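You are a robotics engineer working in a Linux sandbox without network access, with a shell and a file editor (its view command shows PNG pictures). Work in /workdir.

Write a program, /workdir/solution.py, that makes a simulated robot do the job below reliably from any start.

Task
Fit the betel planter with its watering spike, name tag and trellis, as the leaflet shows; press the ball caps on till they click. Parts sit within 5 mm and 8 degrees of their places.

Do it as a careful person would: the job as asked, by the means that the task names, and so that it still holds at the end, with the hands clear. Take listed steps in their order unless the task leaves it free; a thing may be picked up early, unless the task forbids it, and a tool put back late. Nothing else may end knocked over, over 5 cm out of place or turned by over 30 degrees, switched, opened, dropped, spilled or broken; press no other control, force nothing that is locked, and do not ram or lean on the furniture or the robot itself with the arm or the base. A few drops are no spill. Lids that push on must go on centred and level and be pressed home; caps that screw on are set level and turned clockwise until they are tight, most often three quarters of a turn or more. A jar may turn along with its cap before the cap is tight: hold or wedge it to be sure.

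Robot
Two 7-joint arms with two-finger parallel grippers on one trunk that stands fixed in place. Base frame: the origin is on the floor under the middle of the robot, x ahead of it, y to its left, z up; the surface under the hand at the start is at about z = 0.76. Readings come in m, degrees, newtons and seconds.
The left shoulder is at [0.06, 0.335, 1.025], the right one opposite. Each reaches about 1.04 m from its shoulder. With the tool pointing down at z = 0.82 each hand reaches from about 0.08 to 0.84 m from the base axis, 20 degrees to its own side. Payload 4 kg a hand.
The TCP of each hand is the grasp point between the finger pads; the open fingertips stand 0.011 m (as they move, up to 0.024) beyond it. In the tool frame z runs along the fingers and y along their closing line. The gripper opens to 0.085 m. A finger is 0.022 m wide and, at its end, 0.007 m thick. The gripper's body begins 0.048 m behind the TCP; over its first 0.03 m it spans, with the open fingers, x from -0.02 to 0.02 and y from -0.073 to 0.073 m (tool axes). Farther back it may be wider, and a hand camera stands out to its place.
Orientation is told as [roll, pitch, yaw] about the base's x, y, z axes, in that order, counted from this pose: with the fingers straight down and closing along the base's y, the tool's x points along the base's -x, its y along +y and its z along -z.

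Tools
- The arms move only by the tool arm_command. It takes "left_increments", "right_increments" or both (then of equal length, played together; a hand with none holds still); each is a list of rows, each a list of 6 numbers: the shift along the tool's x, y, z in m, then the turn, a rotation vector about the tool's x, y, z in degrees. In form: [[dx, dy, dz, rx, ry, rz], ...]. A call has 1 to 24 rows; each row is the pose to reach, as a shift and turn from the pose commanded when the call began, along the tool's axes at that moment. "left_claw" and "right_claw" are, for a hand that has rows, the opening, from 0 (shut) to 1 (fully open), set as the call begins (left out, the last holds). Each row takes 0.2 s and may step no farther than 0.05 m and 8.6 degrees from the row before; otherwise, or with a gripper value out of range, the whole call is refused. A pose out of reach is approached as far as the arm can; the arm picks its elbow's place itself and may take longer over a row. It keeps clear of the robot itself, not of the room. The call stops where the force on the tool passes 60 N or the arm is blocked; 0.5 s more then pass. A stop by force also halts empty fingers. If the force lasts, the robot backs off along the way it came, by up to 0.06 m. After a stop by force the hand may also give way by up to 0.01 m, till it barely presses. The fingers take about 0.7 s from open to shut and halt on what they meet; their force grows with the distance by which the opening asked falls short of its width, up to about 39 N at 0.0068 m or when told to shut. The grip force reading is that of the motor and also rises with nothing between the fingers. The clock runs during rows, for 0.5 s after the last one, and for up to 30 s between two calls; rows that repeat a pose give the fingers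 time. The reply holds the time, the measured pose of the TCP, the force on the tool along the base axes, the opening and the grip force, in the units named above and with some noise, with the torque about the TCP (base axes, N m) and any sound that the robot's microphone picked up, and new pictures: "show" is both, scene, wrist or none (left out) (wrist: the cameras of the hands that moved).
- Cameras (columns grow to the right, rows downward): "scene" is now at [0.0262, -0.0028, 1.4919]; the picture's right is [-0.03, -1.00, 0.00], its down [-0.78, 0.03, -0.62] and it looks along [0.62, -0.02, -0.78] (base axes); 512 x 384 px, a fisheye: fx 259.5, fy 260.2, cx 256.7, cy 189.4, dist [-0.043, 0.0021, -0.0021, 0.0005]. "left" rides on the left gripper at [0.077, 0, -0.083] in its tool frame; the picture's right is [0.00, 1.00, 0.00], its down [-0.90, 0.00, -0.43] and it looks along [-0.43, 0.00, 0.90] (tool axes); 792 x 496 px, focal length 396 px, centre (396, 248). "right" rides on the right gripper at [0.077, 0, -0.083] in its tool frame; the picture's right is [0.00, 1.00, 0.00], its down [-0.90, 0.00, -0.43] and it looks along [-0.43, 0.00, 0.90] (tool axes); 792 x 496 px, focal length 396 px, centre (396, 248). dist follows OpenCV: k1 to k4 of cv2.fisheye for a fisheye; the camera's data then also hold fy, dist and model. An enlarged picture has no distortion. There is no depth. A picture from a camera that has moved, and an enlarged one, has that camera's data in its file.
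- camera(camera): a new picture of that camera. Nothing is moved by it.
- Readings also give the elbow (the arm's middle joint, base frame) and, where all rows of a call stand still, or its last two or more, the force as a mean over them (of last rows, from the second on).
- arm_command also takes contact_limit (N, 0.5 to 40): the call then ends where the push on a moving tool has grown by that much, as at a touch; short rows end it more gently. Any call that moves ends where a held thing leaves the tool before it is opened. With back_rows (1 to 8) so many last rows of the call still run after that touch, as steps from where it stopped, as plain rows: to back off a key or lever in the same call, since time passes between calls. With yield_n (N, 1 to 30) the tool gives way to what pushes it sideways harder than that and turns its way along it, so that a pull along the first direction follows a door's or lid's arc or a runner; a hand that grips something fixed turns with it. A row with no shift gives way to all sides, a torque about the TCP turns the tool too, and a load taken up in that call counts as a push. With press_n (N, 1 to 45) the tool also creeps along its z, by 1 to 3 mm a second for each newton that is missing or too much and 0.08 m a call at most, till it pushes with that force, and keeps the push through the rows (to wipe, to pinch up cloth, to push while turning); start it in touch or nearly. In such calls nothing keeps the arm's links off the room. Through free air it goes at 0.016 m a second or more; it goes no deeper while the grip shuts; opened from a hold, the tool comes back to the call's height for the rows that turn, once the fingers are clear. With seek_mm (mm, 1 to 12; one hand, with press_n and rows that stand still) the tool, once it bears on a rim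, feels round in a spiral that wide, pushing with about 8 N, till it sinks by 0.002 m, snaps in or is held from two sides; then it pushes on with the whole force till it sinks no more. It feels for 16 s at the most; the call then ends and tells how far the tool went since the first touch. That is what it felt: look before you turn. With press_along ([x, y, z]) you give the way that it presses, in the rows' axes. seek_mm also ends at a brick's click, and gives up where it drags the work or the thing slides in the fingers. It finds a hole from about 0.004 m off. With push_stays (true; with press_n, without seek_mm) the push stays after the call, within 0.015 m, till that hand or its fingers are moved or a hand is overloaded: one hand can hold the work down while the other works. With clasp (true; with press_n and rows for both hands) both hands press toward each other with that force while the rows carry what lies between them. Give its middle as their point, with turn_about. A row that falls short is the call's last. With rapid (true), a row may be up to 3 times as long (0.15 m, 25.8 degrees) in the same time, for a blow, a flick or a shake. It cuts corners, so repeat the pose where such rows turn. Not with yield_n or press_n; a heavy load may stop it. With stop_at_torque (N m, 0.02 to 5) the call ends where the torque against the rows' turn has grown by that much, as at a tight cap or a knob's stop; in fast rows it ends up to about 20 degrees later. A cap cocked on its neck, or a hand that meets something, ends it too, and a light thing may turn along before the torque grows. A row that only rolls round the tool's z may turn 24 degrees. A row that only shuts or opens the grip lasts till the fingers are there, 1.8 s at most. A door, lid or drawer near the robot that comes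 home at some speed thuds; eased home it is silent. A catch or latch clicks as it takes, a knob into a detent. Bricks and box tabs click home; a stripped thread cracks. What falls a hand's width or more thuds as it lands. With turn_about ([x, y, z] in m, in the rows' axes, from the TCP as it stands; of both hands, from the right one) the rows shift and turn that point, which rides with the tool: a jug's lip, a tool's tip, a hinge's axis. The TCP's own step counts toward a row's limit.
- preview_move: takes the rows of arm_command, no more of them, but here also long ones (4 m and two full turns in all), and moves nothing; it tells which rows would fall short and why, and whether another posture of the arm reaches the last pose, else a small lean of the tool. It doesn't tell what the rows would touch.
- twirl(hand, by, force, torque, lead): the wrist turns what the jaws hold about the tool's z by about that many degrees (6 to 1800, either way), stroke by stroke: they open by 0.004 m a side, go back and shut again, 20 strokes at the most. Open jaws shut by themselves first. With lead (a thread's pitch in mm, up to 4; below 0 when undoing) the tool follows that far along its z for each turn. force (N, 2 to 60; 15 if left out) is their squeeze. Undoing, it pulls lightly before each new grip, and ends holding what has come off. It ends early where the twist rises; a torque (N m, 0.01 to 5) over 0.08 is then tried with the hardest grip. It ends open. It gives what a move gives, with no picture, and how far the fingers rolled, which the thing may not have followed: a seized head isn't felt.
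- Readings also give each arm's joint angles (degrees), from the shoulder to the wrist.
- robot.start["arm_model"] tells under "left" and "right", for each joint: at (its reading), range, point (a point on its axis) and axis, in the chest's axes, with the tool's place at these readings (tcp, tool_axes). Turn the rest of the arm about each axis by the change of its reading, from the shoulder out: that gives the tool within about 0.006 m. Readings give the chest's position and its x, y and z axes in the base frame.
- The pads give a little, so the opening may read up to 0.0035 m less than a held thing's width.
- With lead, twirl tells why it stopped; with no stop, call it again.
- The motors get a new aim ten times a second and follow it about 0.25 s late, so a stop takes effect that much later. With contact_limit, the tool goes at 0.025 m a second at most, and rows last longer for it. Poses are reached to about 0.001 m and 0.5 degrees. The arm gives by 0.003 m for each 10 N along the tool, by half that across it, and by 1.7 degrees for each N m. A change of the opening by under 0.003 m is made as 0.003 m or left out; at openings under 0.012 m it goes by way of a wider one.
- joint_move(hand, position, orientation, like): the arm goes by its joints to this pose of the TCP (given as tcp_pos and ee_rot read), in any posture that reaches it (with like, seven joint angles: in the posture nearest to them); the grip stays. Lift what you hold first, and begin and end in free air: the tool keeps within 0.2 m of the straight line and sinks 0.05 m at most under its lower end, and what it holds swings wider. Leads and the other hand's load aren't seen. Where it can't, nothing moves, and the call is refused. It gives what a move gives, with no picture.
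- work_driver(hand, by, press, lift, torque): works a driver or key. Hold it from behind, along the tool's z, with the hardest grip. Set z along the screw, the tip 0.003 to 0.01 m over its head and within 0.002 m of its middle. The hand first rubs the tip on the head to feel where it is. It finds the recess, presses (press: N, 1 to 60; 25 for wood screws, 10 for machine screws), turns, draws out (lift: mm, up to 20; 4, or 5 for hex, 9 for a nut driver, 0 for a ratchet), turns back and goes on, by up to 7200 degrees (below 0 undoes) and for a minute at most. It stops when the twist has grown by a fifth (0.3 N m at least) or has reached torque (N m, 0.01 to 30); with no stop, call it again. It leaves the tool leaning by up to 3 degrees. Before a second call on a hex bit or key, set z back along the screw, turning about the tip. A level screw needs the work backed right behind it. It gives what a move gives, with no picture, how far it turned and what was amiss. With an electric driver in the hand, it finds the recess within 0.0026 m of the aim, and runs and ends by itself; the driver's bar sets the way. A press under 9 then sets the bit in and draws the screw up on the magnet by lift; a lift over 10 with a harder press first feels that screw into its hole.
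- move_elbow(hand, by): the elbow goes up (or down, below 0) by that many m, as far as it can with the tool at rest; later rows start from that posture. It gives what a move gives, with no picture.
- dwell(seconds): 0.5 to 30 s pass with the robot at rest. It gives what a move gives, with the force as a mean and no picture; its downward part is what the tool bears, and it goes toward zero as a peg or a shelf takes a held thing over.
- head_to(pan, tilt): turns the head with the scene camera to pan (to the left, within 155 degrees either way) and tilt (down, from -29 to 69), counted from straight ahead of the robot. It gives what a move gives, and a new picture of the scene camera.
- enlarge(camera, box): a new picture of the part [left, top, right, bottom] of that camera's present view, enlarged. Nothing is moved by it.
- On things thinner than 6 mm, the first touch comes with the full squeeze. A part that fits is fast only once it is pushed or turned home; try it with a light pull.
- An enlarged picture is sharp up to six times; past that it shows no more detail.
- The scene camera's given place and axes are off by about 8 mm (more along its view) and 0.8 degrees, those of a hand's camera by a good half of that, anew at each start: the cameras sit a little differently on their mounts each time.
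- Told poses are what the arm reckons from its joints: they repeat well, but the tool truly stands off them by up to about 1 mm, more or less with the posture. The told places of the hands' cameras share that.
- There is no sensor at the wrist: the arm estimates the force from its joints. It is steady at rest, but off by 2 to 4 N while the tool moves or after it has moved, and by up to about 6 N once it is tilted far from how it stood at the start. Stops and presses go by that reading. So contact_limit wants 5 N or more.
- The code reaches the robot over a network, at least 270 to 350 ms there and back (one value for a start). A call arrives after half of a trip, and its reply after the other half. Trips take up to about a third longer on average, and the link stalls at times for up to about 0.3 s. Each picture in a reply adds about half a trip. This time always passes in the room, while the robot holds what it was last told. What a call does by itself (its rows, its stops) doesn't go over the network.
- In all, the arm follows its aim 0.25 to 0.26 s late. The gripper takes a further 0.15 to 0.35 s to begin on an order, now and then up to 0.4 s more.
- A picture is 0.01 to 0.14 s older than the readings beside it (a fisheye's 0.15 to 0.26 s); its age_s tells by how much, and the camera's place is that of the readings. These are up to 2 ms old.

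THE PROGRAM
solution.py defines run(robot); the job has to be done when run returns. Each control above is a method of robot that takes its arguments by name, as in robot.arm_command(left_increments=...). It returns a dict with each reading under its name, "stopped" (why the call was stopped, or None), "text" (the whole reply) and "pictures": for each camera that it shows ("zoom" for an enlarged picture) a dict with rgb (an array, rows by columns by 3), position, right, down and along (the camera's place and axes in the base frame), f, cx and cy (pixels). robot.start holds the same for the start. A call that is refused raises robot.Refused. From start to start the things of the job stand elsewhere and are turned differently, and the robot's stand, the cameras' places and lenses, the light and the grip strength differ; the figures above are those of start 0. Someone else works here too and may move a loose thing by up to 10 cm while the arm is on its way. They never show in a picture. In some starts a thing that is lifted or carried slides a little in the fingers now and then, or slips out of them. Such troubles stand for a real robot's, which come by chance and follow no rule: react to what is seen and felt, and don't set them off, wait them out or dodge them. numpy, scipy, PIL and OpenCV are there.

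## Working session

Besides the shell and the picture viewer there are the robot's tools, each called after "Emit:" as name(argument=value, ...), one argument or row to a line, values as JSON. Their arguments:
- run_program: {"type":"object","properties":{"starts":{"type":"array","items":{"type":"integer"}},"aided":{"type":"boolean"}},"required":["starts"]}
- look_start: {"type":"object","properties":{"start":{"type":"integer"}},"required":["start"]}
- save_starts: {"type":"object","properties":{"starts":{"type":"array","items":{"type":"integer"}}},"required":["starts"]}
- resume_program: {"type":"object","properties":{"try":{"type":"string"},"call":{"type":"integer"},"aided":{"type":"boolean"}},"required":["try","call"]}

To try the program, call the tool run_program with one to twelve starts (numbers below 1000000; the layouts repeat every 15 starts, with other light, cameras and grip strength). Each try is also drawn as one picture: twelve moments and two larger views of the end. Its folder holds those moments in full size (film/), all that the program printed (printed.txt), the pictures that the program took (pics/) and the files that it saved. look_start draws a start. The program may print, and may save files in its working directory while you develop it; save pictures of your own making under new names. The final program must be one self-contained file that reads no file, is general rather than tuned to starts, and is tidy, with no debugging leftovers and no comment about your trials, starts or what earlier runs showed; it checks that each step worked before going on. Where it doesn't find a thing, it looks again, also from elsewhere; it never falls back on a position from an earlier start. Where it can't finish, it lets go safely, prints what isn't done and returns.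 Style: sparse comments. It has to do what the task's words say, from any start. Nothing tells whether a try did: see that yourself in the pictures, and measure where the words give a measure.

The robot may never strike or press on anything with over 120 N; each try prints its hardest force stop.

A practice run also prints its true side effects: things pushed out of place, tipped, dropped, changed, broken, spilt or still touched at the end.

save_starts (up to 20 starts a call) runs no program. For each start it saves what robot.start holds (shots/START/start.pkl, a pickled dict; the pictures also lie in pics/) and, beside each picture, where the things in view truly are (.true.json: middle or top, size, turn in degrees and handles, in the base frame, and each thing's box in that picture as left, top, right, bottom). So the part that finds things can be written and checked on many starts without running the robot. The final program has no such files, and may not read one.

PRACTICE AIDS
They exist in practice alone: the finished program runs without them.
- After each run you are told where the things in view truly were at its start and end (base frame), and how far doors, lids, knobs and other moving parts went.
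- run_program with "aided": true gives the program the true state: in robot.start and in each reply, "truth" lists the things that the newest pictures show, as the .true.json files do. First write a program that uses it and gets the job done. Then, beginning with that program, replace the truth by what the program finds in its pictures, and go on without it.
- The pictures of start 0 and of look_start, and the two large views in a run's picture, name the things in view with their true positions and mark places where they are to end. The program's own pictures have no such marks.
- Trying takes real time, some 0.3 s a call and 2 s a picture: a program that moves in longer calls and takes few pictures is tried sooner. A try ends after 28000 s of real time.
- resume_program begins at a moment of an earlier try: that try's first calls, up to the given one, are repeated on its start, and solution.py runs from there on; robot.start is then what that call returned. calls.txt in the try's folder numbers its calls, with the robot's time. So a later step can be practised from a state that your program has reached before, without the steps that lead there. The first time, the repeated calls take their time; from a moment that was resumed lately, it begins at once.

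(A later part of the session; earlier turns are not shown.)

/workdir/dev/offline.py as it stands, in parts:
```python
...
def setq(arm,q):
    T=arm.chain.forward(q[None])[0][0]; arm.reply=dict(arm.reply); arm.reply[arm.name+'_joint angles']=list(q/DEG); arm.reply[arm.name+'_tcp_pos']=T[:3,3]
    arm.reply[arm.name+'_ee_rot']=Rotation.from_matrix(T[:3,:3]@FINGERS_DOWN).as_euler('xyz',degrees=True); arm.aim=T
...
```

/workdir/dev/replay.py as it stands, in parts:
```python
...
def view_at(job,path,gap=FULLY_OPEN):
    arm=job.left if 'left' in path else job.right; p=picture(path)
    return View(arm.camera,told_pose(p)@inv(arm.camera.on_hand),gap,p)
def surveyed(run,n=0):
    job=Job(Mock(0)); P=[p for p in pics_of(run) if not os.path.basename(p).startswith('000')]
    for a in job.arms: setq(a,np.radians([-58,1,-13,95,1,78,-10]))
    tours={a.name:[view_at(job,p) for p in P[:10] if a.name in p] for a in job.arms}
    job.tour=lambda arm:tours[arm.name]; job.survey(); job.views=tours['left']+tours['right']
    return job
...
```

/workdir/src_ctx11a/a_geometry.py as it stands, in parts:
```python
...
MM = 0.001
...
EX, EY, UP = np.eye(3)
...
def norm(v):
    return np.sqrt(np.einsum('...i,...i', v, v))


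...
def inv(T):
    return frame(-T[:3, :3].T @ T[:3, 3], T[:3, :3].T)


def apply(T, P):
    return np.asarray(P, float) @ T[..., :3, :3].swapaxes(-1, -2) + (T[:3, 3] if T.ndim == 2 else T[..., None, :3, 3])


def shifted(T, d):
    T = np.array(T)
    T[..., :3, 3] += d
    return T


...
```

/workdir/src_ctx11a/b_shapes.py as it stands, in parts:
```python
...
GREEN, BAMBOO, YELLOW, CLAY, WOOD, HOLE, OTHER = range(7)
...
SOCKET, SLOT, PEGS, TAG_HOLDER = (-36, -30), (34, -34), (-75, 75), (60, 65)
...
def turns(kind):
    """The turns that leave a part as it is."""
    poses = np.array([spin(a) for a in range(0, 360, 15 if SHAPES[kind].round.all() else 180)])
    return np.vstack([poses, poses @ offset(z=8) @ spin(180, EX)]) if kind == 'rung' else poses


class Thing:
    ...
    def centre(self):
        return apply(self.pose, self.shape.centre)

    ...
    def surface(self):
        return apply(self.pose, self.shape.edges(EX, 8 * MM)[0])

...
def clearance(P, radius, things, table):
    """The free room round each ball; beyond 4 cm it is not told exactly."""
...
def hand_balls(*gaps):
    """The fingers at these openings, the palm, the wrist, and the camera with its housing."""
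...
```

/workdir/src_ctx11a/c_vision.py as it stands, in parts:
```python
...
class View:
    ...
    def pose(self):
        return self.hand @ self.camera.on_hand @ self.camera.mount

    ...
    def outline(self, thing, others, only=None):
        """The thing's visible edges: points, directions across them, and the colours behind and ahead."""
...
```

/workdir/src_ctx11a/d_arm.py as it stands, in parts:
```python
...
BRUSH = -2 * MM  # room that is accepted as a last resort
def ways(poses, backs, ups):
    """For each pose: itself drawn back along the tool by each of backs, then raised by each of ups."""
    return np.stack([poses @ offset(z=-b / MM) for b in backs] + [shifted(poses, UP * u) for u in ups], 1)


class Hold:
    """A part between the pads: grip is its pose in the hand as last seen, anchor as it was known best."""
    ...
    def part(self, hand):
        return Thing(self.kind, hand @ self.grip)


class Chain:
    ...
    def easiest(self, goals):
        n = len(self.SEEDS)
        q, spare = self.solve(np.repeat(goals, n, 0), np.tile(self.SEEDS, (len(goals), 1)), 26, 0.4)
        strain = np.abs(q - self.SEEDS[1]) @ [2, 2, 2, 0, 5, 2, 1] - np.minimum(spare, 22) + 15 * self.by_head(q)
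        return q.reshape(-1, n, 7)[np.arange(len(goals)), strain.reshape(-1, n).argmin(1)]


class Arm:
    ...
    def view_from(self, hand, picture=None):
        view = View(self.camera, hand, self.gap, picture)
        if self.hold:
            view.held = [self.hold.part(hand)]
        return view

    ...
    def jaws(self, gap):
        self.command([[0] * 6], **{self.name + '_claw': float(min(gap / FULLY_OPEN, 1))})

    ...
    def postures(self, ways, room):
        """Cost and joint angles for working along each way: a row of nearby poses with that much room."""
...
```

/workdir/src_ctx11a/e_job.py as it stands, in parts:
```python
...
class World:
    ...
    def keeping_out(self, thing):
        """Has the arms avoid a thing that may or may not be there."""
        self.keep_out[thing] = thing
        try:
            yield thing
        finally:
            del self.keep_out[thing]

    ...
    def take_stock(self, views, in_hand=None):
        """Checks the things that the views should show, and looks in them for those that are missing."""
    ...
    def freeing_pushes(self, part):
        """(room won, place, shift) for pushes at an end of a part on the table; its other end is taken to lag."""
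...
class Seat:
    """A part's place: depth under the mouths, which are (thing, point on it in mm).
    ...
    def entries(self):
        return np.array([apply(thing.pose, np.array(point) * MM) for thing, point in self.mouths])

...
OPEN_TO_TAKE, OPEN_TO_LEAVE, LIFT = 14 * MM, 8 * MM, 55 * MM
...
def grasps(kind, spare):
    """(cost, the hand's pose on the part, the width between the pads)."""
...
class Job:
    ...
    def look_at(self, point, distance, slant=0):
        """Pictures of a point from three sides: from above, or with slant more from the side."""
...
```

```bash
cd /workdir && sed -n 14,200p dev/offline.py; cat > dev/case1059.py <<'E'
exec(open('/workdir/dev/replay.py').read())
def seats_of(job):
    planter=job.world.fixed['planter']
    far_first = sorted(PEGS, key=lambda x: -x * planter.pose[0, 0])
    lower = [Seat('long cane', 25, (planter, (x, 0, 115))) for x in far_first]
    joints = [(seat.part, (0, 0, 143)) for seat in lower]
    upper = [Seat('short cane', 25, joint) for joint in joints]
    tips = [(seat.part, (0, 0, 89)) for seat in upper]
    job.seats = [Seat('spike', 35, (planter, (*SOCKET, 80))), Seat('tag', 40.5, (planter, (*SLOT, 80.5))),*lower, Seat('rung', 33, *joints), *upper, Seat('rung', 19, *tips),*(Seat('cap', 11, tip) for tip in tips)]
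    return job.seats
if __name__=='__main__':
    run='/workdir/runs/058_start1059'
    job=surveyed(run); w=job.world; S=seats_of(job)
    w.loose=[p for p in w.loose if p.kind not in('tag','spike')]; w.mounted.append(S[0].part)
    w.take_stock([view_at(job,run+f'/pics/{n}_right.png',0.05) for n in(119,123,125)])
    tag=[p for p in w.loose if p.kind=='tag'][0]; print(tag.centre*1000,tag.pose[:3,2],tag.surface[:,2].min()*1000,w.table*1000)
    print([(t.kind,round(clearance(tag.surface,0,[t],0).min()*1000,1),t.pose[:3,3]) for t in w.things if t is not tag and clearance(tag.surface,0,[t],0).min()<0.1])
    poses=tag.pose@turns('tag'); res=[]
    for cost,hand,width in grasps('tag',True):
        way=ways(poses@hand,(0,0.015,0.035,0.06,0.1),(0.025,LIFT))
        room=np.minimum(w.room(way[:,0],hand_balls(width),tag),w.room(way,hand_balls(width+OPEN_TO_TAKE)).min(1))
        for i in range(2):
            if room[i]>BRUSH-0.003:
                c,q=job.right.postures(way[i:i+1],room[i:i+1]); B=hand_balls(width+OPEN_TO_TAKE)
                per={t.kind:round(float(clearance(apply(way[i],B[:,:3]),B[:,3],[t],0).min()*1000),1) for t in w.things}
                res.append((room[i],cost,width,c[0],way[i,0,:3,2],min(per,key=per.get),min(per.values())))
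    for r in sorted(res,key=lambda r:-r[0])[:25]: print(np.round(r[0]*1000,1),*r[1:])
    print(len(res)); print('pushes',[(round(a*1000,1),(b*1000).round(),(c*1000).round()) for a,b,c in w.freeing_pushes(tag)])
E
time python dev/case1059.py
```

```text
Arm.jaws=_jaws
def build(n):
    truth={}
    for f in glob.glob(f'/workdir/shots/{n}/pics/*.true.json'):
        for t in json.load(open(f))['things']: truth[(t['name'],tuple(t['centre']))]=t
    if os.path.exists(f'/workdir/runs/014_start{n}/log.pkl'):
        for r in pickle.load(open(f'/workdir/runs/014_start{n}/log.pkl','rb')):
            for t in r['truth']:
                if not any(k[0]==t['name'] and norm(np.array(k[1])-t['centre'])<.02 for k in truth): truth[(t['name'],tuple(t['centre']))]=t
    truth=list(truth.values()); job=Job(Mock(n)); w=job.world
    for t in true_things(truth):
        if t.kind in PARTS: w.loose.append(t)
        else: w.fixed[t.kind]=t
    w.gone=lambda *a:False; w.find=lambda *a:[]; w.take_stock([])
    p=w.fixed['planter'].pose[:3,3]
    w.keep_out={'leaflet':Thing('leaflet',frame(p+0.18*EX)@spin(30,EY)),'clutter':Thing('clutter',frame((max(p[0]+.3,.95),0,.76)))}
    for a in job.arms: setq(a,np.radians([-58,1,-13,95,1,78,-10]))
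    planter=w.fixed['planter']
    far_first = sorted(PEGS, key=lambda x: -x * planter.pose[0, 0])
    lower = [Seat('long cane', 25, (planter, (x, 0, 115))) for x in far_first]
    joints = [(seat.part, (0, 0, 143)) for seat in lower]
    upper = [Seat('short cane', 25, joint) for joint in joints]
    tips = [(seat.part, (0, 0, 89)) for seat in upper]
    job.seats = [Seat('spike', 35, (planter, (*SOCKET, 80))), Seat('tag', 40.5, (planter, (*SLOT, 80.5))),*lower, Seat('rung', 33, *joints), *upper, Seat('rung', 19, *tips),*(Seat('cap', 11, tip) for tip in tips)]
    return job
def sim(job,seat):
    w=job.world; t0=time.time(); msg=''
    for attempt in range(4):
        parts=sorted([p for p in w.loose if p.kind==seat.kind],key=lambda p:norm(p.centre-seat.pose[:3,3])); target=seat
        if seat.kind=='tag' and parts[0].pose[2,2]<.7: target=Seat('tag',30,(w.fixed['rack'],(60,65,38)))
        for limit in (EASY,np.inf):
            plan=next(filter(None,(job.plan(p,target,limit) for p in parts)),None)
            if plan: break
            plan,t2=next(filter(None,(job.detour(p,[target],limit) for p in parts)),(None,None))
            if plan: target=t2; break
        if not plan: return msg+'NO PLAN'
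        arm,part,part.pose,hand,width,q,_=plan
        msg+=f"{arm.name[0]}{'W' if width>.04 else ''} c{job.cost:.1f} t{np.arctan2(hand[0,2]+hand[1,2],-hand[2,2])/DEG:.0f}"
        job.use(arm); arm.jaws(width+OPEN_TO_TAKE); above=part.pose@hand@offset(z=-100)
        S=job.sights([(part,(part.pose@hand@offset(z=12))[:3,3])],above,arm.posture(above,q)); arm.travel(*S[0]); msg+=f' s{len(S)}'
        w.loose.remove(part); arm.jaws(width); arm.line(above,part.pose@hand); arm.hold=Hold(part.kind,inv(hand),width); arm.line(shifted(arm.aim,UP*LIFT))
        pl=job.easiest_placing(target)
        if not pl: return msg+' NO PLACING'
        hover=shifted(target.poses[pl[0]]@hand,UP*(target.depth+.018))
        if isinstance(target,Seat):
            S=job.sights([(t,e) for (t,_),e in zip(target.mouths,target.entries)],hover,arm.posture(hover,pl.q)); arm.travel(*S[0]); msg+=f'{len(S)}'
        else: arm.travel(hover,arm.posture(hover,pl.q))
        msg+=f' h{pl.shy/MM:.0f}' if pl.shy>2*MM else ''; arm.line(hover,shifted(target.poses[pl[0]]@hand,UP*pl.shy)); arm.hold=None; arm.jaws(width+OPEN_TO_LEAVE); arm.line(arm.aim@offset(z=-50))
        if target is seat: break
        part.pose=target.poses[pl[0]]; part=min(part.settled() or [Thing('rung',part.pose@spin(-np.sign(part.pose[2,1])*55,EX))],key=lambda c:norm(c.pose[2,:3]-part.pose[2,:3])); w.loose.append(part); msg+=f' LAID t{np.arccos(part.pose[2,2])/DEG:.0f} '
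    seat.part.pose=seat.pose; w.mounted.append(seat.part)
    if seat.kind=='cap':
        global log
        out=[]; log=lambda *a: out.append(a) if a[0]=='PRESS' else None
        a,touch,q=job.pressing(seat); job.use(a); a.jaws(0); hover=shifted(touch,.04*UP); S=job.sights([(seat.part,seat.part.centre)],hover,a.posture(hover,q)); a.travel(*S[0]); a.line(hover)
        msg+=f' P{out[0][1][0]}{len(S)}'; log=lambda *a:None
    return msg+f' {time.time()-t0:.0f}s'
if __name__=='__main__':
  for n in map(int,sys.argv[1:]):
    job=build(n); pl=job.world.fixed['planter'].pose; out=[]
    for seat in job.seats:
        try: out.append(seat.kind[:5]+':'+sim(job,seat))
        except Failed as f: out.append(seat.kind[:5]+':FAILED '+str(f)); job.arm.hold=None; job.world.mounted.append(seat.part)
    print(n,pl[:2,3],round(np.arctan2(pl[1,0],pl[0,0])/DEG),' | '.join(out),flush=True)
[742.45 -53.98 757.85] [ 0.44 -0.9  -0.  ] 756.0482471583856 761.0974025020571
[('planter', np.float64(21.5), array([0.71, 0.05, 0.76])), ('rack', np.float64(23.0), array([ 0.63, -0.24,  0.76])), ('leaflet', np.float64(58.5), array([ 0.84, -0.04,  0.76]))]
-3.1 11.857142857142858 0.012 inf [-0.22  0.45 -0.87] planter 5.8
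-3.1 11.571428571428571 0.012 inf [-0.22  0.45 -0.87] planter 5.8
-3.1 11.857142857142858 0.012 inf [-0.22  0.45 -0.87] tag 7.2
-3.1 11.571428571428571 0.012 inf [-0.22  0.45 -0.87] tag 7.2
-3.2 10.857142857142858 0.046 inf [-0.22  0.45 -0.87] tag 8.0
-3.2 10.571428571428571 0.046 inf [-0.22  0.45 -0.87] tag 8.0
-3.2 11.571428571428571 0.012 inf [-0.29  0.58 -0.77] planter 6.9
-3.2 11.285714285714286 0.012 inf [-0.29  0.58 -0.77] planter 6.9
-3.2 11.571428571428571 0.012 inf [-0.29  0.58 -0.77] tag 7.2
-3.2 11.285714285714286 0.012 inf [-0.29  0.58 -0.77] tag 7.2
-3.2 10.571428571428571 0.046 inf [-0.29  0.58 -0.77] tag 7.9
-3.2 10.285714285714286 0.046 inf [-0.29  0.58 -0.77] tag 7.9
-3.2 12.142857142857142 0.012 inf [-0.15  0.31 -0.94] spike -1.9
-3.2 11.857142857142858 0.012 inf [-0.15  0.31 -0.94] planter 1.6
-3.2 12.142857142857142 0.012 inf [-0.15  0.31 -0.94] tag 7.2
-3.2 11.857142857142858 0.012 inf [-0.15  0.31 -0.94] tag 7.2
-3.2 11.142857142857142 0.046 inf [-0.15  0.31 -0.94] tag 8.0
-3.2 10.857142857142858 0.046 inf [-0.15  0.31 -0.94] tag 8.0
-3.3 11.285714285714286 0.012 inf [-0.34  0.69 -0.64] tag 7.2
-3.3 11.285714285714286 0.012 inf [-0.34  0.69 -0.64] tag 6.4
-3.3 10.285714285714286 0.046 inf [-0.34  0.69 -0.64] tag 7.7
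-3.4 12.142857142857142 0.012 inf [-0.08  0.16 -0.98] tag 7.2
-3.4 12.714285714285715 0.012 inf [ 0.08 -0.16 -0.98] planter -2.9
-3.4 11.428571428571429 0.046 inf [-0.08  0.16 -0.98] tag 8.0
-3.4 11.142857142857142 0.046 inf [-0.08  0.16 -0.98] tag 8.0
36
pushes [(np.float64(4.1), array([724., -23., 758.]), array([40.,  0.,  0.])), (np.float64(4.4), array([724., -23., 758.]), array([70.,  0.,  0.])), (np.float64(7.8), array([725., -19., 758.]), array([ 20., -35.,   0.])), (np.float64(8.4), array([725., -19., 758.]), array([ 35., -61.,   0.])), (np.float64(9.2), array([725., -21., 758.]), array([ 31., -26.,   0.])), (np.float64(8.4), array([725., -21., 758.]), array([ 54., -45.,   0.])), (np.float64(7.6), array([724., -23., 758.]), array([ 38., -14.,   0.])), (np.float64(7.5), array([724., -23., 758.]), array([ 66., -24.,   0.]))]
real	0m25.850s
user	0m26.051s
sys	0m1.131s
```

```bash
cd /workdir && sed -n 1,284p src/c_vision.py
```

```text
# ---------------------------------------------------------------- vision

# Per colour: hue, its tolerance, and the saturations between which it becomes certain.
COLOURS = np.array([(133, 24, 0.15, 0.3), (39.5, 5.5, 0.18, 0.33), (47.5, 5.5, 0.2, 0.35),
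                    (14, 6, 0.22, 0.42), (31, 5, 0.18, 0.33)], 'f4')


def likeness(hsv, colour):
    hue, width, pale, sure = np.moveaxis(COLOURS[colour], -1, 0)
    off = np.square((hsv[..., 0] - hue) / width)
    return ((hsv[..., 1] - pale) / (sure - pale)).clip(0, 1) * (hsv[..., 2] / 12 - 1).clip(0, 1) / (1 + off * off * off)


def told_pose(picture):
    axes = np.stack([picture['right'], picture['down'], picture['along']], 1)
    return frame(picture['position'], Rotation.from_matrix(axes).as_matrix())


class Camera:
    """A hand camera: its told place on the hand, its error on the mount and its colour cast."""

    def __init__(self, picture, hand):
        self.on_hand, self.mount, self.white = inv(hand) @ told_pose(picture), np.eye(4), np.ones(3, 'f4')
        self.lens = {key: picture[key] for key in ('rgb', 'f', 'cx', 'cy')}


class View:
    """A hand camera's picture, or without one, what it would see from that pose of the hand."""

    def __init__(self, camera, hand, gap, picture=None):
        lens = picture or camera.lens
        self.camera, self.hand, self.rgb, self.f = camera, hand, np.asarray(lens['rgb']), lens['f']
        self.middle, self.size = np.array([lens['cx'], lens['cy']]) - 0.5, np.array(self.rgb.shape[1::-1])
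        balls = finger_balls(gap)
        self.fingers, self.held = np.c_[apply(hand, balls[:, :3]), balls[:, 3]], []

    @property
    def pose(self):
        return self.hand @ self.camera.on_hand @ self.camera.mount

    @property
    def eye(self):
        return self.pose[:3, 3]

    def image(self):
        image = self.rgb.astype('f4') / self.camera.white
        # In bright light the warm colours lose their red first.
        burnt = (self.rgb[..., 0] > 249) & (image[..., 2] < 0.75 * image[..., 1])
        image[..., 0] = np.maximum(image[..., 0], 1.15 * image[..., 1] * burnt)
        return cv2.GaussianBlur(image, (0, 0), 0.7)

    def project(self, P):
        pose = self.pose
        c = (P - pose[:3, 3]) @ pose[:3, :3]
        return self.middle + self.f * c[..., :2] / np.maximum(c[..., 2:], MM)

    def rays(self, pixels):
        pose = self.pose
        return (pixels - self.middle) / self.f @ pose[:3, :2].T + pose[:3, 2]

    def hit(self, pixels, z):
        """Where the pixels' rays meet the level z."""
        rays, eye = self.rays(pixels), self.eye
        return eye + rays * ((z - eye[2]) / np.minimum(rays[..., 2], -1e-3))[..., None]

    def shows(self, P):
        eye, pixels = self.eye, self.project(P)
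        to = self.fingers[:, :3] - eye
        along = unit(P - eye) @ to.T
        hidden = (along ** 2 > norm(to) ** 2 - self.fingers[:, 3] ** 2) & (along < norm(P - eye)[:, None])
        return ((pixels > 3) & (pixels < self.size - 4)).all(1) & ~hidden.any(1)

    def paint(self, thing, scale):
        """The thing's pieces as (colour, polygon), farthest first."""
        shape = thing.shape
        order = np.argsort(-np.abs(shape.z.mean(1) - apply(inv(thing.pose), self.eye)[2]))
        corners = (self.project(apply(thing.pose, shape.corners)).clip(-2000, 3000) + 0.5) * scale - 0.5
        return [(int(shape.colour[i]), cv2.convexHull(corners[i].round().astype('i4'))[:, 0])
                for i in order if shape.colour[i] != HOLE]

    def outline(self, thing, others, only=None):
        """The thing's visible edges: points, directions across them, and the colours behind and ahead."""
        eye = self.eye
        pixel = norm(thing.centre - eye) / self.f
        P, tangent = thing.shape.edges(apply(inv(thing.pose), eye), round(3 * pixel / MM + 0.5) * MM)
        P = apply(thing.pose, P)
        across = cross(tangent @ thing.pose[:3, :3].T, unit(P - eye))
        keep = self.shows(P) & (norm(across) > 0.15)
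        P, across = P[keep], unit(across[keep])
        beside = across * max(1.2 * pixel, 0.5 * MM)
        world = [thing] + [other for other in others + self.held if other is not thing]
        depth, colours = cast(world, eye, unit(np.vstack([P, P - beside, P + beside]) - eye),
                              np.repeat([0.2 * MM, 0, 0], len(P)))
        colours = colours.reshape(3, -1)[1:].T
        own = np.isin(colours, only or thing.shape.colour) & (colours < HOLE)
        keep = (depth[:len(P)] > norm(P - eye) - 0.5 * MM) & (colours[:, 0] != colours[:, 1]) & own.any(1)
        return P[keep], across[keep], colours[keep]

    def edge_evidence(self, P, across, colours, reach):
        """Offsets across each edge, and at each of them its sharpness and the expected change of colour."""
        pixels = self.project(P)
        step = (self.project(P + across * MM) - pixels) / MM
        offsets = np.maximum(0.5 / norm(step), reach / 20)[:, None] * np.arange(-24, 25)
        at = (pixels[:, None] + offsets[..., None] * step[:, None]).astype('f4')
        strip = cv2.remap(self.image, at, None, cv2.INTER_LINEAR, borderMode=cv2.BORDER_REPLICATE)
        hsv, colours = cv2.cvtColor(strip, cv2.COLOR_RGB2HSV), colours.T[..., None]
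        behind, ahead = likeness(hsv, np.minimum(colours, WOOD)) * (colours < HOLE)
        into_hole = (colours[1] == HOLE) * 1.5 - (colours[0] == HOLE) * 1.5
        darker = np.log((hsv[:, :-8, 2] + 3) / (hsv[:, 8:, 2] + 3)) * into_hole
        own = np.maximum(behind[:, :-8], ahead[:, 8:])
        change = np.max([behind[:, :-8] - behind[:, 8:], ahead[:, 8:] - ahead[:, :-8], own * darker], 0).clip(0, 1)
        slope = norm(strip[:, 5:-3] - strip[:, 3:-5]) * own * (0.15 + change)
        return offsets[:, 4:-4], slope / (slope.max(1, keepdims=True) + 6), change


def fit(thing, views, others, slack, reach=5 * MM, only=None, pivot=None):
    """Moves the thing onto its edges in the views; slack is its freedom in mm and degrees, in the frame pivot if given.

    Returns the share of its outline that the pictures bear out.
    """
    slack, moved = np.repeat([MM, DEG], 3) * slack, np.zeros(6)
    for span in (reach, reach * 0.5, reach * 0.25):
        about = frame(thing.centre) if pivot is None else pivot
        axes, centre, rows, seeing = about[:3, :3], about[:3, 3], [], []
        for view in views:
            P, across, colours = view.outline(thing, others, only)
            if len(P):
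                seeing.append(view)
                rows.append((np.c_[across @ axes, cross(P - centre, across) @ axes], norm(P - view.eye) / view.f,
                             *view.edge_evidence(P, across, colours, span)))
        if sum(len(r[0]) for r in rows) < 10:
            return 0.0
        J, pixel, offsets, evidence, change = (np.concatenate(a) for a in zip(*rows))
        views, step, each, noise = seeing, np.zeros(6), np.arange(len(J)), 0.6 * pixel + 0.3 * MM
        for width in span * np.array([1, 0.7, 0.5, 0.35, 0.25]):
            width = np.maximum(width, noise)
            off = (offsets - (J @ step)[:, None]) / width[:, None]
            best = (evidence * np.exp(-off ** 2 / 2)).argmax(1).clip(1, offsets.shape[1] - 2)
            a, b, c = (evidence[each, best + k] for k in (-1, 0, 1))
            peak = ((a - c) / np.minimum(2 * (a - 2 * b + c), -1e-6)).clip(-1, 1)
            found = offsets[each, best] + peak * (offsets[:, 1] - offsets[:, 0])
            weight = b / (1 + ((found - J @ step) / width) ** 2) ** 2 / noise ** 2
            step = np.linalg.solve(J.T * weight @ J + np.diag(slack ** -2), J.T * weight @ found - moved / slack ** 2)
        moved += step
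        thing.turn_by(axes @ step[3:], centre)
        thing.pose = shifted(thing.pose, axes @ step[:3])
    borne_out = np.minimum(2 * change[each, best], 1) * np.exp(-((found - J @ step) / noise) ** 2 / 2)
    return borne_out.sum() / (len(J) + 10)


def refine(thing, views, others):
    """Fits a loose thing, at rest if that suits the views as well as leaning does; returns the support."""
    lean = 0.1 if thing.kind in ('planter', 'rack') else 8
    for reach in (5 * MM, 3 * MM):
        support = fit(thing, views, others, (3, 3, 2, lean, lean, 5), reach)
    options = [(fit(copy, views, others, (3, 3, 2, 0.02, 0.02, 5), 3 * MM), copy.pose) for copy in thing.settled()]
    support, thing.pose = max([*options, (support - 0.05, thing.pose)], key=lambda option: option[0])
    return support


def guesses(kind, view, others, levels, within):
    """Scored resting poses that match the colours which the other things leave unexplained."""
    shape, (main, rests) = SHAPES[kind], LOOKS[kind]
    scale = min(1.0, max(view.eye[2] - levels[0], 0.05) / view.f / (0.8 * MM + shape.radius / 45))
    hsv = cv2.cvtColor(cv2.resize(view.image, None, fx=scale, fy=scale, interpolation=cv2.INTER_AREA), cv2.COLOR_RGB2HSV)
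    like = {colour: likeness(hsv, colour) for colour in set(shape.colour) - {HOLE, OTHER}}
    explained = np.zeros(hsv.shape[:2], 'u1')
    for other in others:
        if main in other.shape.colour:
            for colour, polygon in view.paint(other, scale):
                if colour == main:
                    cv2.fillConvexPoly(explained, polygon, 1)
    like[main][cv2.dilate(explained, np.ones((3, 3))) > 0] *= 0.4
    _, _, stats, middles = cv2.connectedComponentsWithStats((like[main] > 0.55).astype('u1'))
    pixels, found = (middles + 0.5) / scale - 0.5, []
    least = 300 if kind == 'planter' else 15
    blobs = [b for b in 1 + np.argsort(-stats[1:, 4]) if stats[b, 4] > least and within(view.hit(pixels[b], levels[0]))]
    for blob, level, (roll, tilt, yaws) in itertools.product(blobs[:6], levels, rests):
        z = level + shape.height(resting_axes(roll, tilt, 0))
        spot, scored = view.hit(pixels[blob], z), []
        for R in (resting_axes(roll, tilt, yaw) for yaw in yaws):
            score, shift = match(view.paint(Thing(kind, frame(spot - R @ shape.centre, R)), scale), like, stats[blob])
            scored.append((score, frame(view.hit(pixels[blob] + shift / scale, z) - R @ shape.centre, R)))
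        found += [s for i, s in enumerate(scored) if s[0] >= max(0.15, scored[i - 1][0], scored[(i + 1) % len(scored)][0])]
    return found


def match(polygons, like, blob):
    """Slides painted polygons over a blob; returns the best score and its shift."""
    points = np.vstack([p for _, p in polygons])
    corner, size = points.min(0) - 3, np.ptp(points, axis=0) + 7
    if size.max() > 400:
        return 0.0, np.zeros(2)
    stencil = np.full(size[::-1], OTHER, 'u1')
    for colour, polygon in polygons:
        cv2.fillConvexPoly(stencil, polygon - corner, colour)
    play = np.minimum(np.abs(blob[2:4] - size) // 2 + size // 6 + 2, 60)
    window, score = tuple(int(n) for n in size + 2 * play), 0
    for colour, seen in like.items():
        inside = (stencil == colour).astype('f4')
        seen = cv2.warpAffine(seen, np.c_[np.eye(2), play - corner], window, flags=cv2.INTER_NEAREST)
        score = score + cv2.matchTemplate(seen, 2 * inside - 0.7 * cv2.dilate(inside, np.ones((7, 7))), cv2.TM_CCORR)
    _, best, _, at = cv2.minMaxLoc(score)
    return best / 1.3 / max((stencil != OTHER).sum(), 1), at - play


def can_lie(thing, others, table):
    """False for a thing that floats, or is sunk in the table or in a part."""
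    P, parts = thing.surface, [other for other in others if other.kind in PARTS and thing.kind in PARTS]
    return (P[:, 2].min() > table - 8 * MM and clearance(P, 0, others, table).min() < 13 * MM
            and clearance(P, 0, parts, 0).min() > -3 * MM and clearance(thing.centre[None], 0, parts, 0)[0] > 0)


def find(kind, views, others, table, levels, count, within):
    """Up to count things of this kind that the views show besides the others, the surest first."""
    downward = [view for view in views if view.pose[2, 2] < -0.87] or views
    poses = sorted((g for view in downward for g in guesses(kind, view, others, levels, within)), key=lambda g: -g[0])
    lean, tried, fitted = 0.1 if kind in ('planter', 'rack') else 8, [], []
    for _, pose in poses:
        thing = Thing(kind, pose)
        if len(tried) >= 6 + 6 * count or any(
                norm(thing.centre - t.centre) < 8 * MM and angle(pose, t.pose) < 25 for t in tried):
            continue
        tried.append(Thing(kind, pose))
        support = fit(thing, views, others, (10, 10, 6, lean, lean, 10), reach=9 * MM)
        if support > 0.25:
            support = refine(thing, views, others)
        if support > 0.4 and can_lie(thing, others, table):
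            fitted.append((support, thing))
    things = []
    for support, thing in sorted(fitted, key=lambda f: -f[0]):
        if len(things) < count and clearance(thing.centre[None], 0, things, 0)[0] > 4 * MM:
            things.append(thing)
            thing.sure = support > 0.6
            thing.support = support  #dev
    find.debug = fitted  #dev
    return things


def white_balance(views):
    pixels = np.vstack([view.rgb[::4, ::4].reshape(-1, 3) for view in views]).astype('f4')
    pixels = pixels[(pixels.max(1) < 245) & (pixels.min(1) > 50)]
    return np.median(pixels / pixels[:, 1:2], 0)


def common_marks(views):
    """For each two views, the pixels at which they show the same spots."""
    sift, found, pairs = cv2.SIFT_create(1500, contrastThreshold=0.02), [], []
    for view in views:
        keys, marks = sift.detectAndCompute(cv2.cvtColor(view.rgb, cv2.COLOR_RGB2GRAY), None)
        if len(keys) > 20:
            found.append((view, np.array([k.pt for k in keys]) - 0.25, marks))
    for (a, pixels_a, marks_a), (b, pixels_b, marks_b) in itertools.combinations(found, 2):
        matches = np.array([(m.queryIdx, m.trainIdx) for m, n in cv2.BFMatcher().knnMatch(marks_a, marks_b, k=2)
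                            if m.distance < 0.8 * n.distance], int).reshape(-1, 2)
        pairs.append((a, pixels_a[matches[:, 0]], b, pixels_b[matches[:, 1]]))
    return pairs


def calibrate(cameras, pairs, table):
    """Fits the cameras' mounts and the table's height so that the cloth's pattern agrees in all views."""
    flat = []
    for a, u, b, v in pairs:
        close = np.flatnonzero(norm(a.hit(u, table) - b.hit(v, table)) < 0.03)
        if len(close) >= 15:
            close = close[::1 + len(close) // 80]
            flat.append((a, u[close], b, v[close]))

    def misfit(x):
        for camera, error in zip(cameras, x[1:].reshape(-1, 6)):
            camera.mount = frame(error[:3] * MM, turn(error[3:] * 0.1 * DEG))
        z = table + x[0] * MM
        return np.concatenate([(a.hit(u, z) - b.hit(v, z))[:, :2].ravel() / MM for a, u, b, v in flat] + [x / 20])

    x = np.zeros(1 + 6 * len(cameras))
    for scale in (4, 1, 0.5):
        x = least_squares(misfit, x, loss='cauchy', f_scale=scale, max_nfev=15).x
    log('calibration', x, np.median(np.abs(misfit(x))), len(flat))  #dev
    if np.median(np.abs(misfit(x))) > 2 or len(flat) < 6:
        raise Failed('the cameras do not agree on the table')
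    return table + x[0] * MM
```

```bash
cd /workdir && cat dev/z_drop.py; cat src/z_dev.py; cat dev/ed.py
```

```text
# practice only: let go of parts on the way, to exercise the recovery
_take, _dropped = Job.take, collections.Counter()
_DROP = {'spike': 1, 'tag': 1, 'long cane': 2, 'rung': 1, 'short cane': 1, 'cap': 2}


def _take_and_drop(self, plan):
    _take(self, plan)
    kind, arm = plan.part.kind, self.arm
    seats = [s for s in self.seats if s.kind == kind]
    if not self.seats or _dropped[kind] or sum(s.part in self.world.mounted for s in seats) + 1 != _DROP[kind]:
        return
    _dropped[kind] += 1
    rng = np.random.default_rng(int(abs(arm.q[0]) * 1e6))
    way = (self.world.fixed['planter'].centre - arm.pose[:3, 3]) * (1, 1, 0)
    share = rng.uniform(0.2, 0.6)
    goals = [shifted(arm.pose, way * s + UP * u) for s in (share, share * 0.7, share * 0.4) for u in (0.03, 0.07)]
    arm.visit(goals, np.arange(6) * 2.0)
    log('PRACTICE DROP', kind, arm.pose[:3, 3])
    arm.jaws(arm.hold.width + 0.025)
    arm.jaws(0)
    raise Failed('practice drop')


Job.take = _take_and_drop


import time as _time, pickle as _pickle, os as _os
np.set_printoptions(precision=2, suppress=True, linewidth=200)
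_LOG = {'t': 0, 'n': 0, 'f': None, 'pic': {}, 'shots': 0, 'start': _time.time()}


def log(*a):
    if _LOG['f'] is None:
        _LOG['f'] = open('log.txt', 'w')
    a = [round(float(x), 2) if isinstance(x, (float, np.floating)) else x for x in a]
    print(f"[{_LOG['n']:3d} {_LOG['t']:5.0f}s]", *a, file=_LOG['f'], flush=True)


def shot(view, things, others, name, **extra):
    _LOG['shots'] += 1
    c = view.camera
    with open('shots.pkl', 'ab') as f:
        _pickle.dump(dict(**extra, name=name, call=_LOG['n'], pic=view.serial, hand=view.hand, on_hand=c.on_hand, mount=c.mount, white=c.white,
                          f=view.f, middle=view.middle, fingers=view.fingers, things=[(t.kind, t.pose) for t in things],
                          held=[(t.kind, t.pose) for t in view.held if t not in things],
                          others=[(t.kind, t.pose) for t in others if t not in things and t.kind != 'dish']), f)


_look = Arm.look


def _logged_look(self):
    view = _look(self)
    n = _LOG['pic'][self.name] = _LOG['pic'].get(self.name, 0) + 1
    view.serial = (self.name, n)
    shot(view, [], self.world.solids, 'look')
    return view


Arm.look = _logged_look


class Logged:
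    def __init__(self, robot):
        self.robot, self.start, self.Refused, self.time, self.truth = robot, robot.start, robot.Refused, 0, {}

    def __getattr__(self, name):
        def call(**kw):
            _LOG['n'] += 1
            r = getattr(self.robot, name)(**kw)
            self.time = _LOG['t'] = r.get('time', _LOG['t'])
            for line in r.get('text', '').split('\n'):
                if 'heard' in line:
                    log('  ', line)
            if r.get('truth'):
                with open('truth.pkl', 'ab') as f:
                    _pickle.dump((_LOG['n'], r['truth']), f)
            with open('calls.pkl', 'ab') as f:
                _pickle.dump((_LOG['n'], name, {k: v for k, v in kw.items() if 'increments' not in k}, {k: v for k, v in r.items() if k not in ('pictures', 'truth')}), f)
            return r
        return call
def sub(path, old, new, count=1):
    path='/workdir/src/'+{'a':'a_geometry','b':'b_shapes','c':'c_vision','d':'d_arm','e':'e_job','z':'z_dev'}[path]+'.py'
    s=open(path).read(); assert old in s, (path, old[:60]); open(path,'w').write(s.replace(old,new,count))
def between(path, start, end, new):
    path='/workdir/src/'+{'a':'a_geometry','b':'b_shapes','c':'c_vision','d':'d_arm','e':'e_job','z':'z_dev'}[path]+'.py'
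    s=open(path).read(); i=s.index(start); j=s.index(end,i) if end else len(s); open(path,'w').write(s[:i]+new+s[j:])
```

```bash
cd /workdir
cat > dev/case1052.py <<'E'
exec(open('/workdir/dev/case1059.py').read().split("\nif __name__=='__main__':\n    run")[0])
def held_case(run,pic,kind='long cane',index=3):
    job=surveyed(run); w=job.world; S=seats_of(job)
    w.loose=[p for p in w.loose if p.kind not in('tag','spike','long cane')]
    for s in S[:index]: s.part.pose=s.pose; w.mounted.append(s.part)
    arm=job.arm=job.left; hand=view_at(job,run+f'/pics/{pic}_left.png').hand; setq(arm,arm.chain.easiest(hand[None])[0]); arm.jaws(0.017)
    seat=S[index]; grips=inv(hand)@shifted(seat.poses,UP*(seat.depth+0.018)); arm.hold=Hold(kind,grips[np.abs(grips[:,1,1]).argmax()],0.017)
    return job,seat
if __name__=='__main__':
  for run,pic in(('1052',188),('1054',197)):
    job,seat=held_case('/workdir/runs/058_start'+run,pic); w=job.world; arm=job.arm; arm.look=lambda:arm.view_from(arm.pose); q=arm.q
    print(run,'grip',inv(arm.hold.grip)[:3,3]/MM,arm.pose[:3,2])
    with w.keeping_out(Thing(seat.kind,seat.pose)): print(' with keep-out',len(job.look_at(np.r_[w.fixed['planter'].centre[:2],0.79],0.38)))
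    setq(arm,q); print(' without',len(job.look_at(np.r_[w.fixed['planter'].centre[:2],0.79],0.38)))
    for d,sl in((0.25,0),(0.25,30),(0.3,0)):
        setq(arm,q); V=job.look_at(seat.entries.mean(0),d,sl)
        print(' mouth',d,sl,[(int((norm(v.outline(w.fixed['planter'],w.solids,[GREEN])[0]-seat.entries[0])<.022).sum()),len(v.outline(w.fixed['planter'],w.solids,[GREEN])[0])) for v in V])
E
time python dev/case1052.py
```

```text
1052 grip [19.86 -0.84 99.15] [ 0.12 -0.99 -0.  ]
 with keep-out 0
 without 3
 mouth 0.25 0 [(0, 76), (0, 31), (0, 49)]
 mouth 0.25 30 [(0, 67), (0, 49), (0, 39)]
 mouth 0.3 0 [(0, 74), (0, 43), (0, 49)]
1054 grip [-19.42   0.18 103.67] [ 0. -1. -0.]
 with keep-out 0
 without 3
 mouth 0.25 0 [(0, 37), (0, 36), (0, 59)]
 mouth 0.25 30 [(0, 23), (0, 53), (0, 53)]
 mouth 0.3 0 [(0, 27), (0, 46), (0, 72)]
real	1m16.388s
user	1m16.313s
sys	0m2.867s
```

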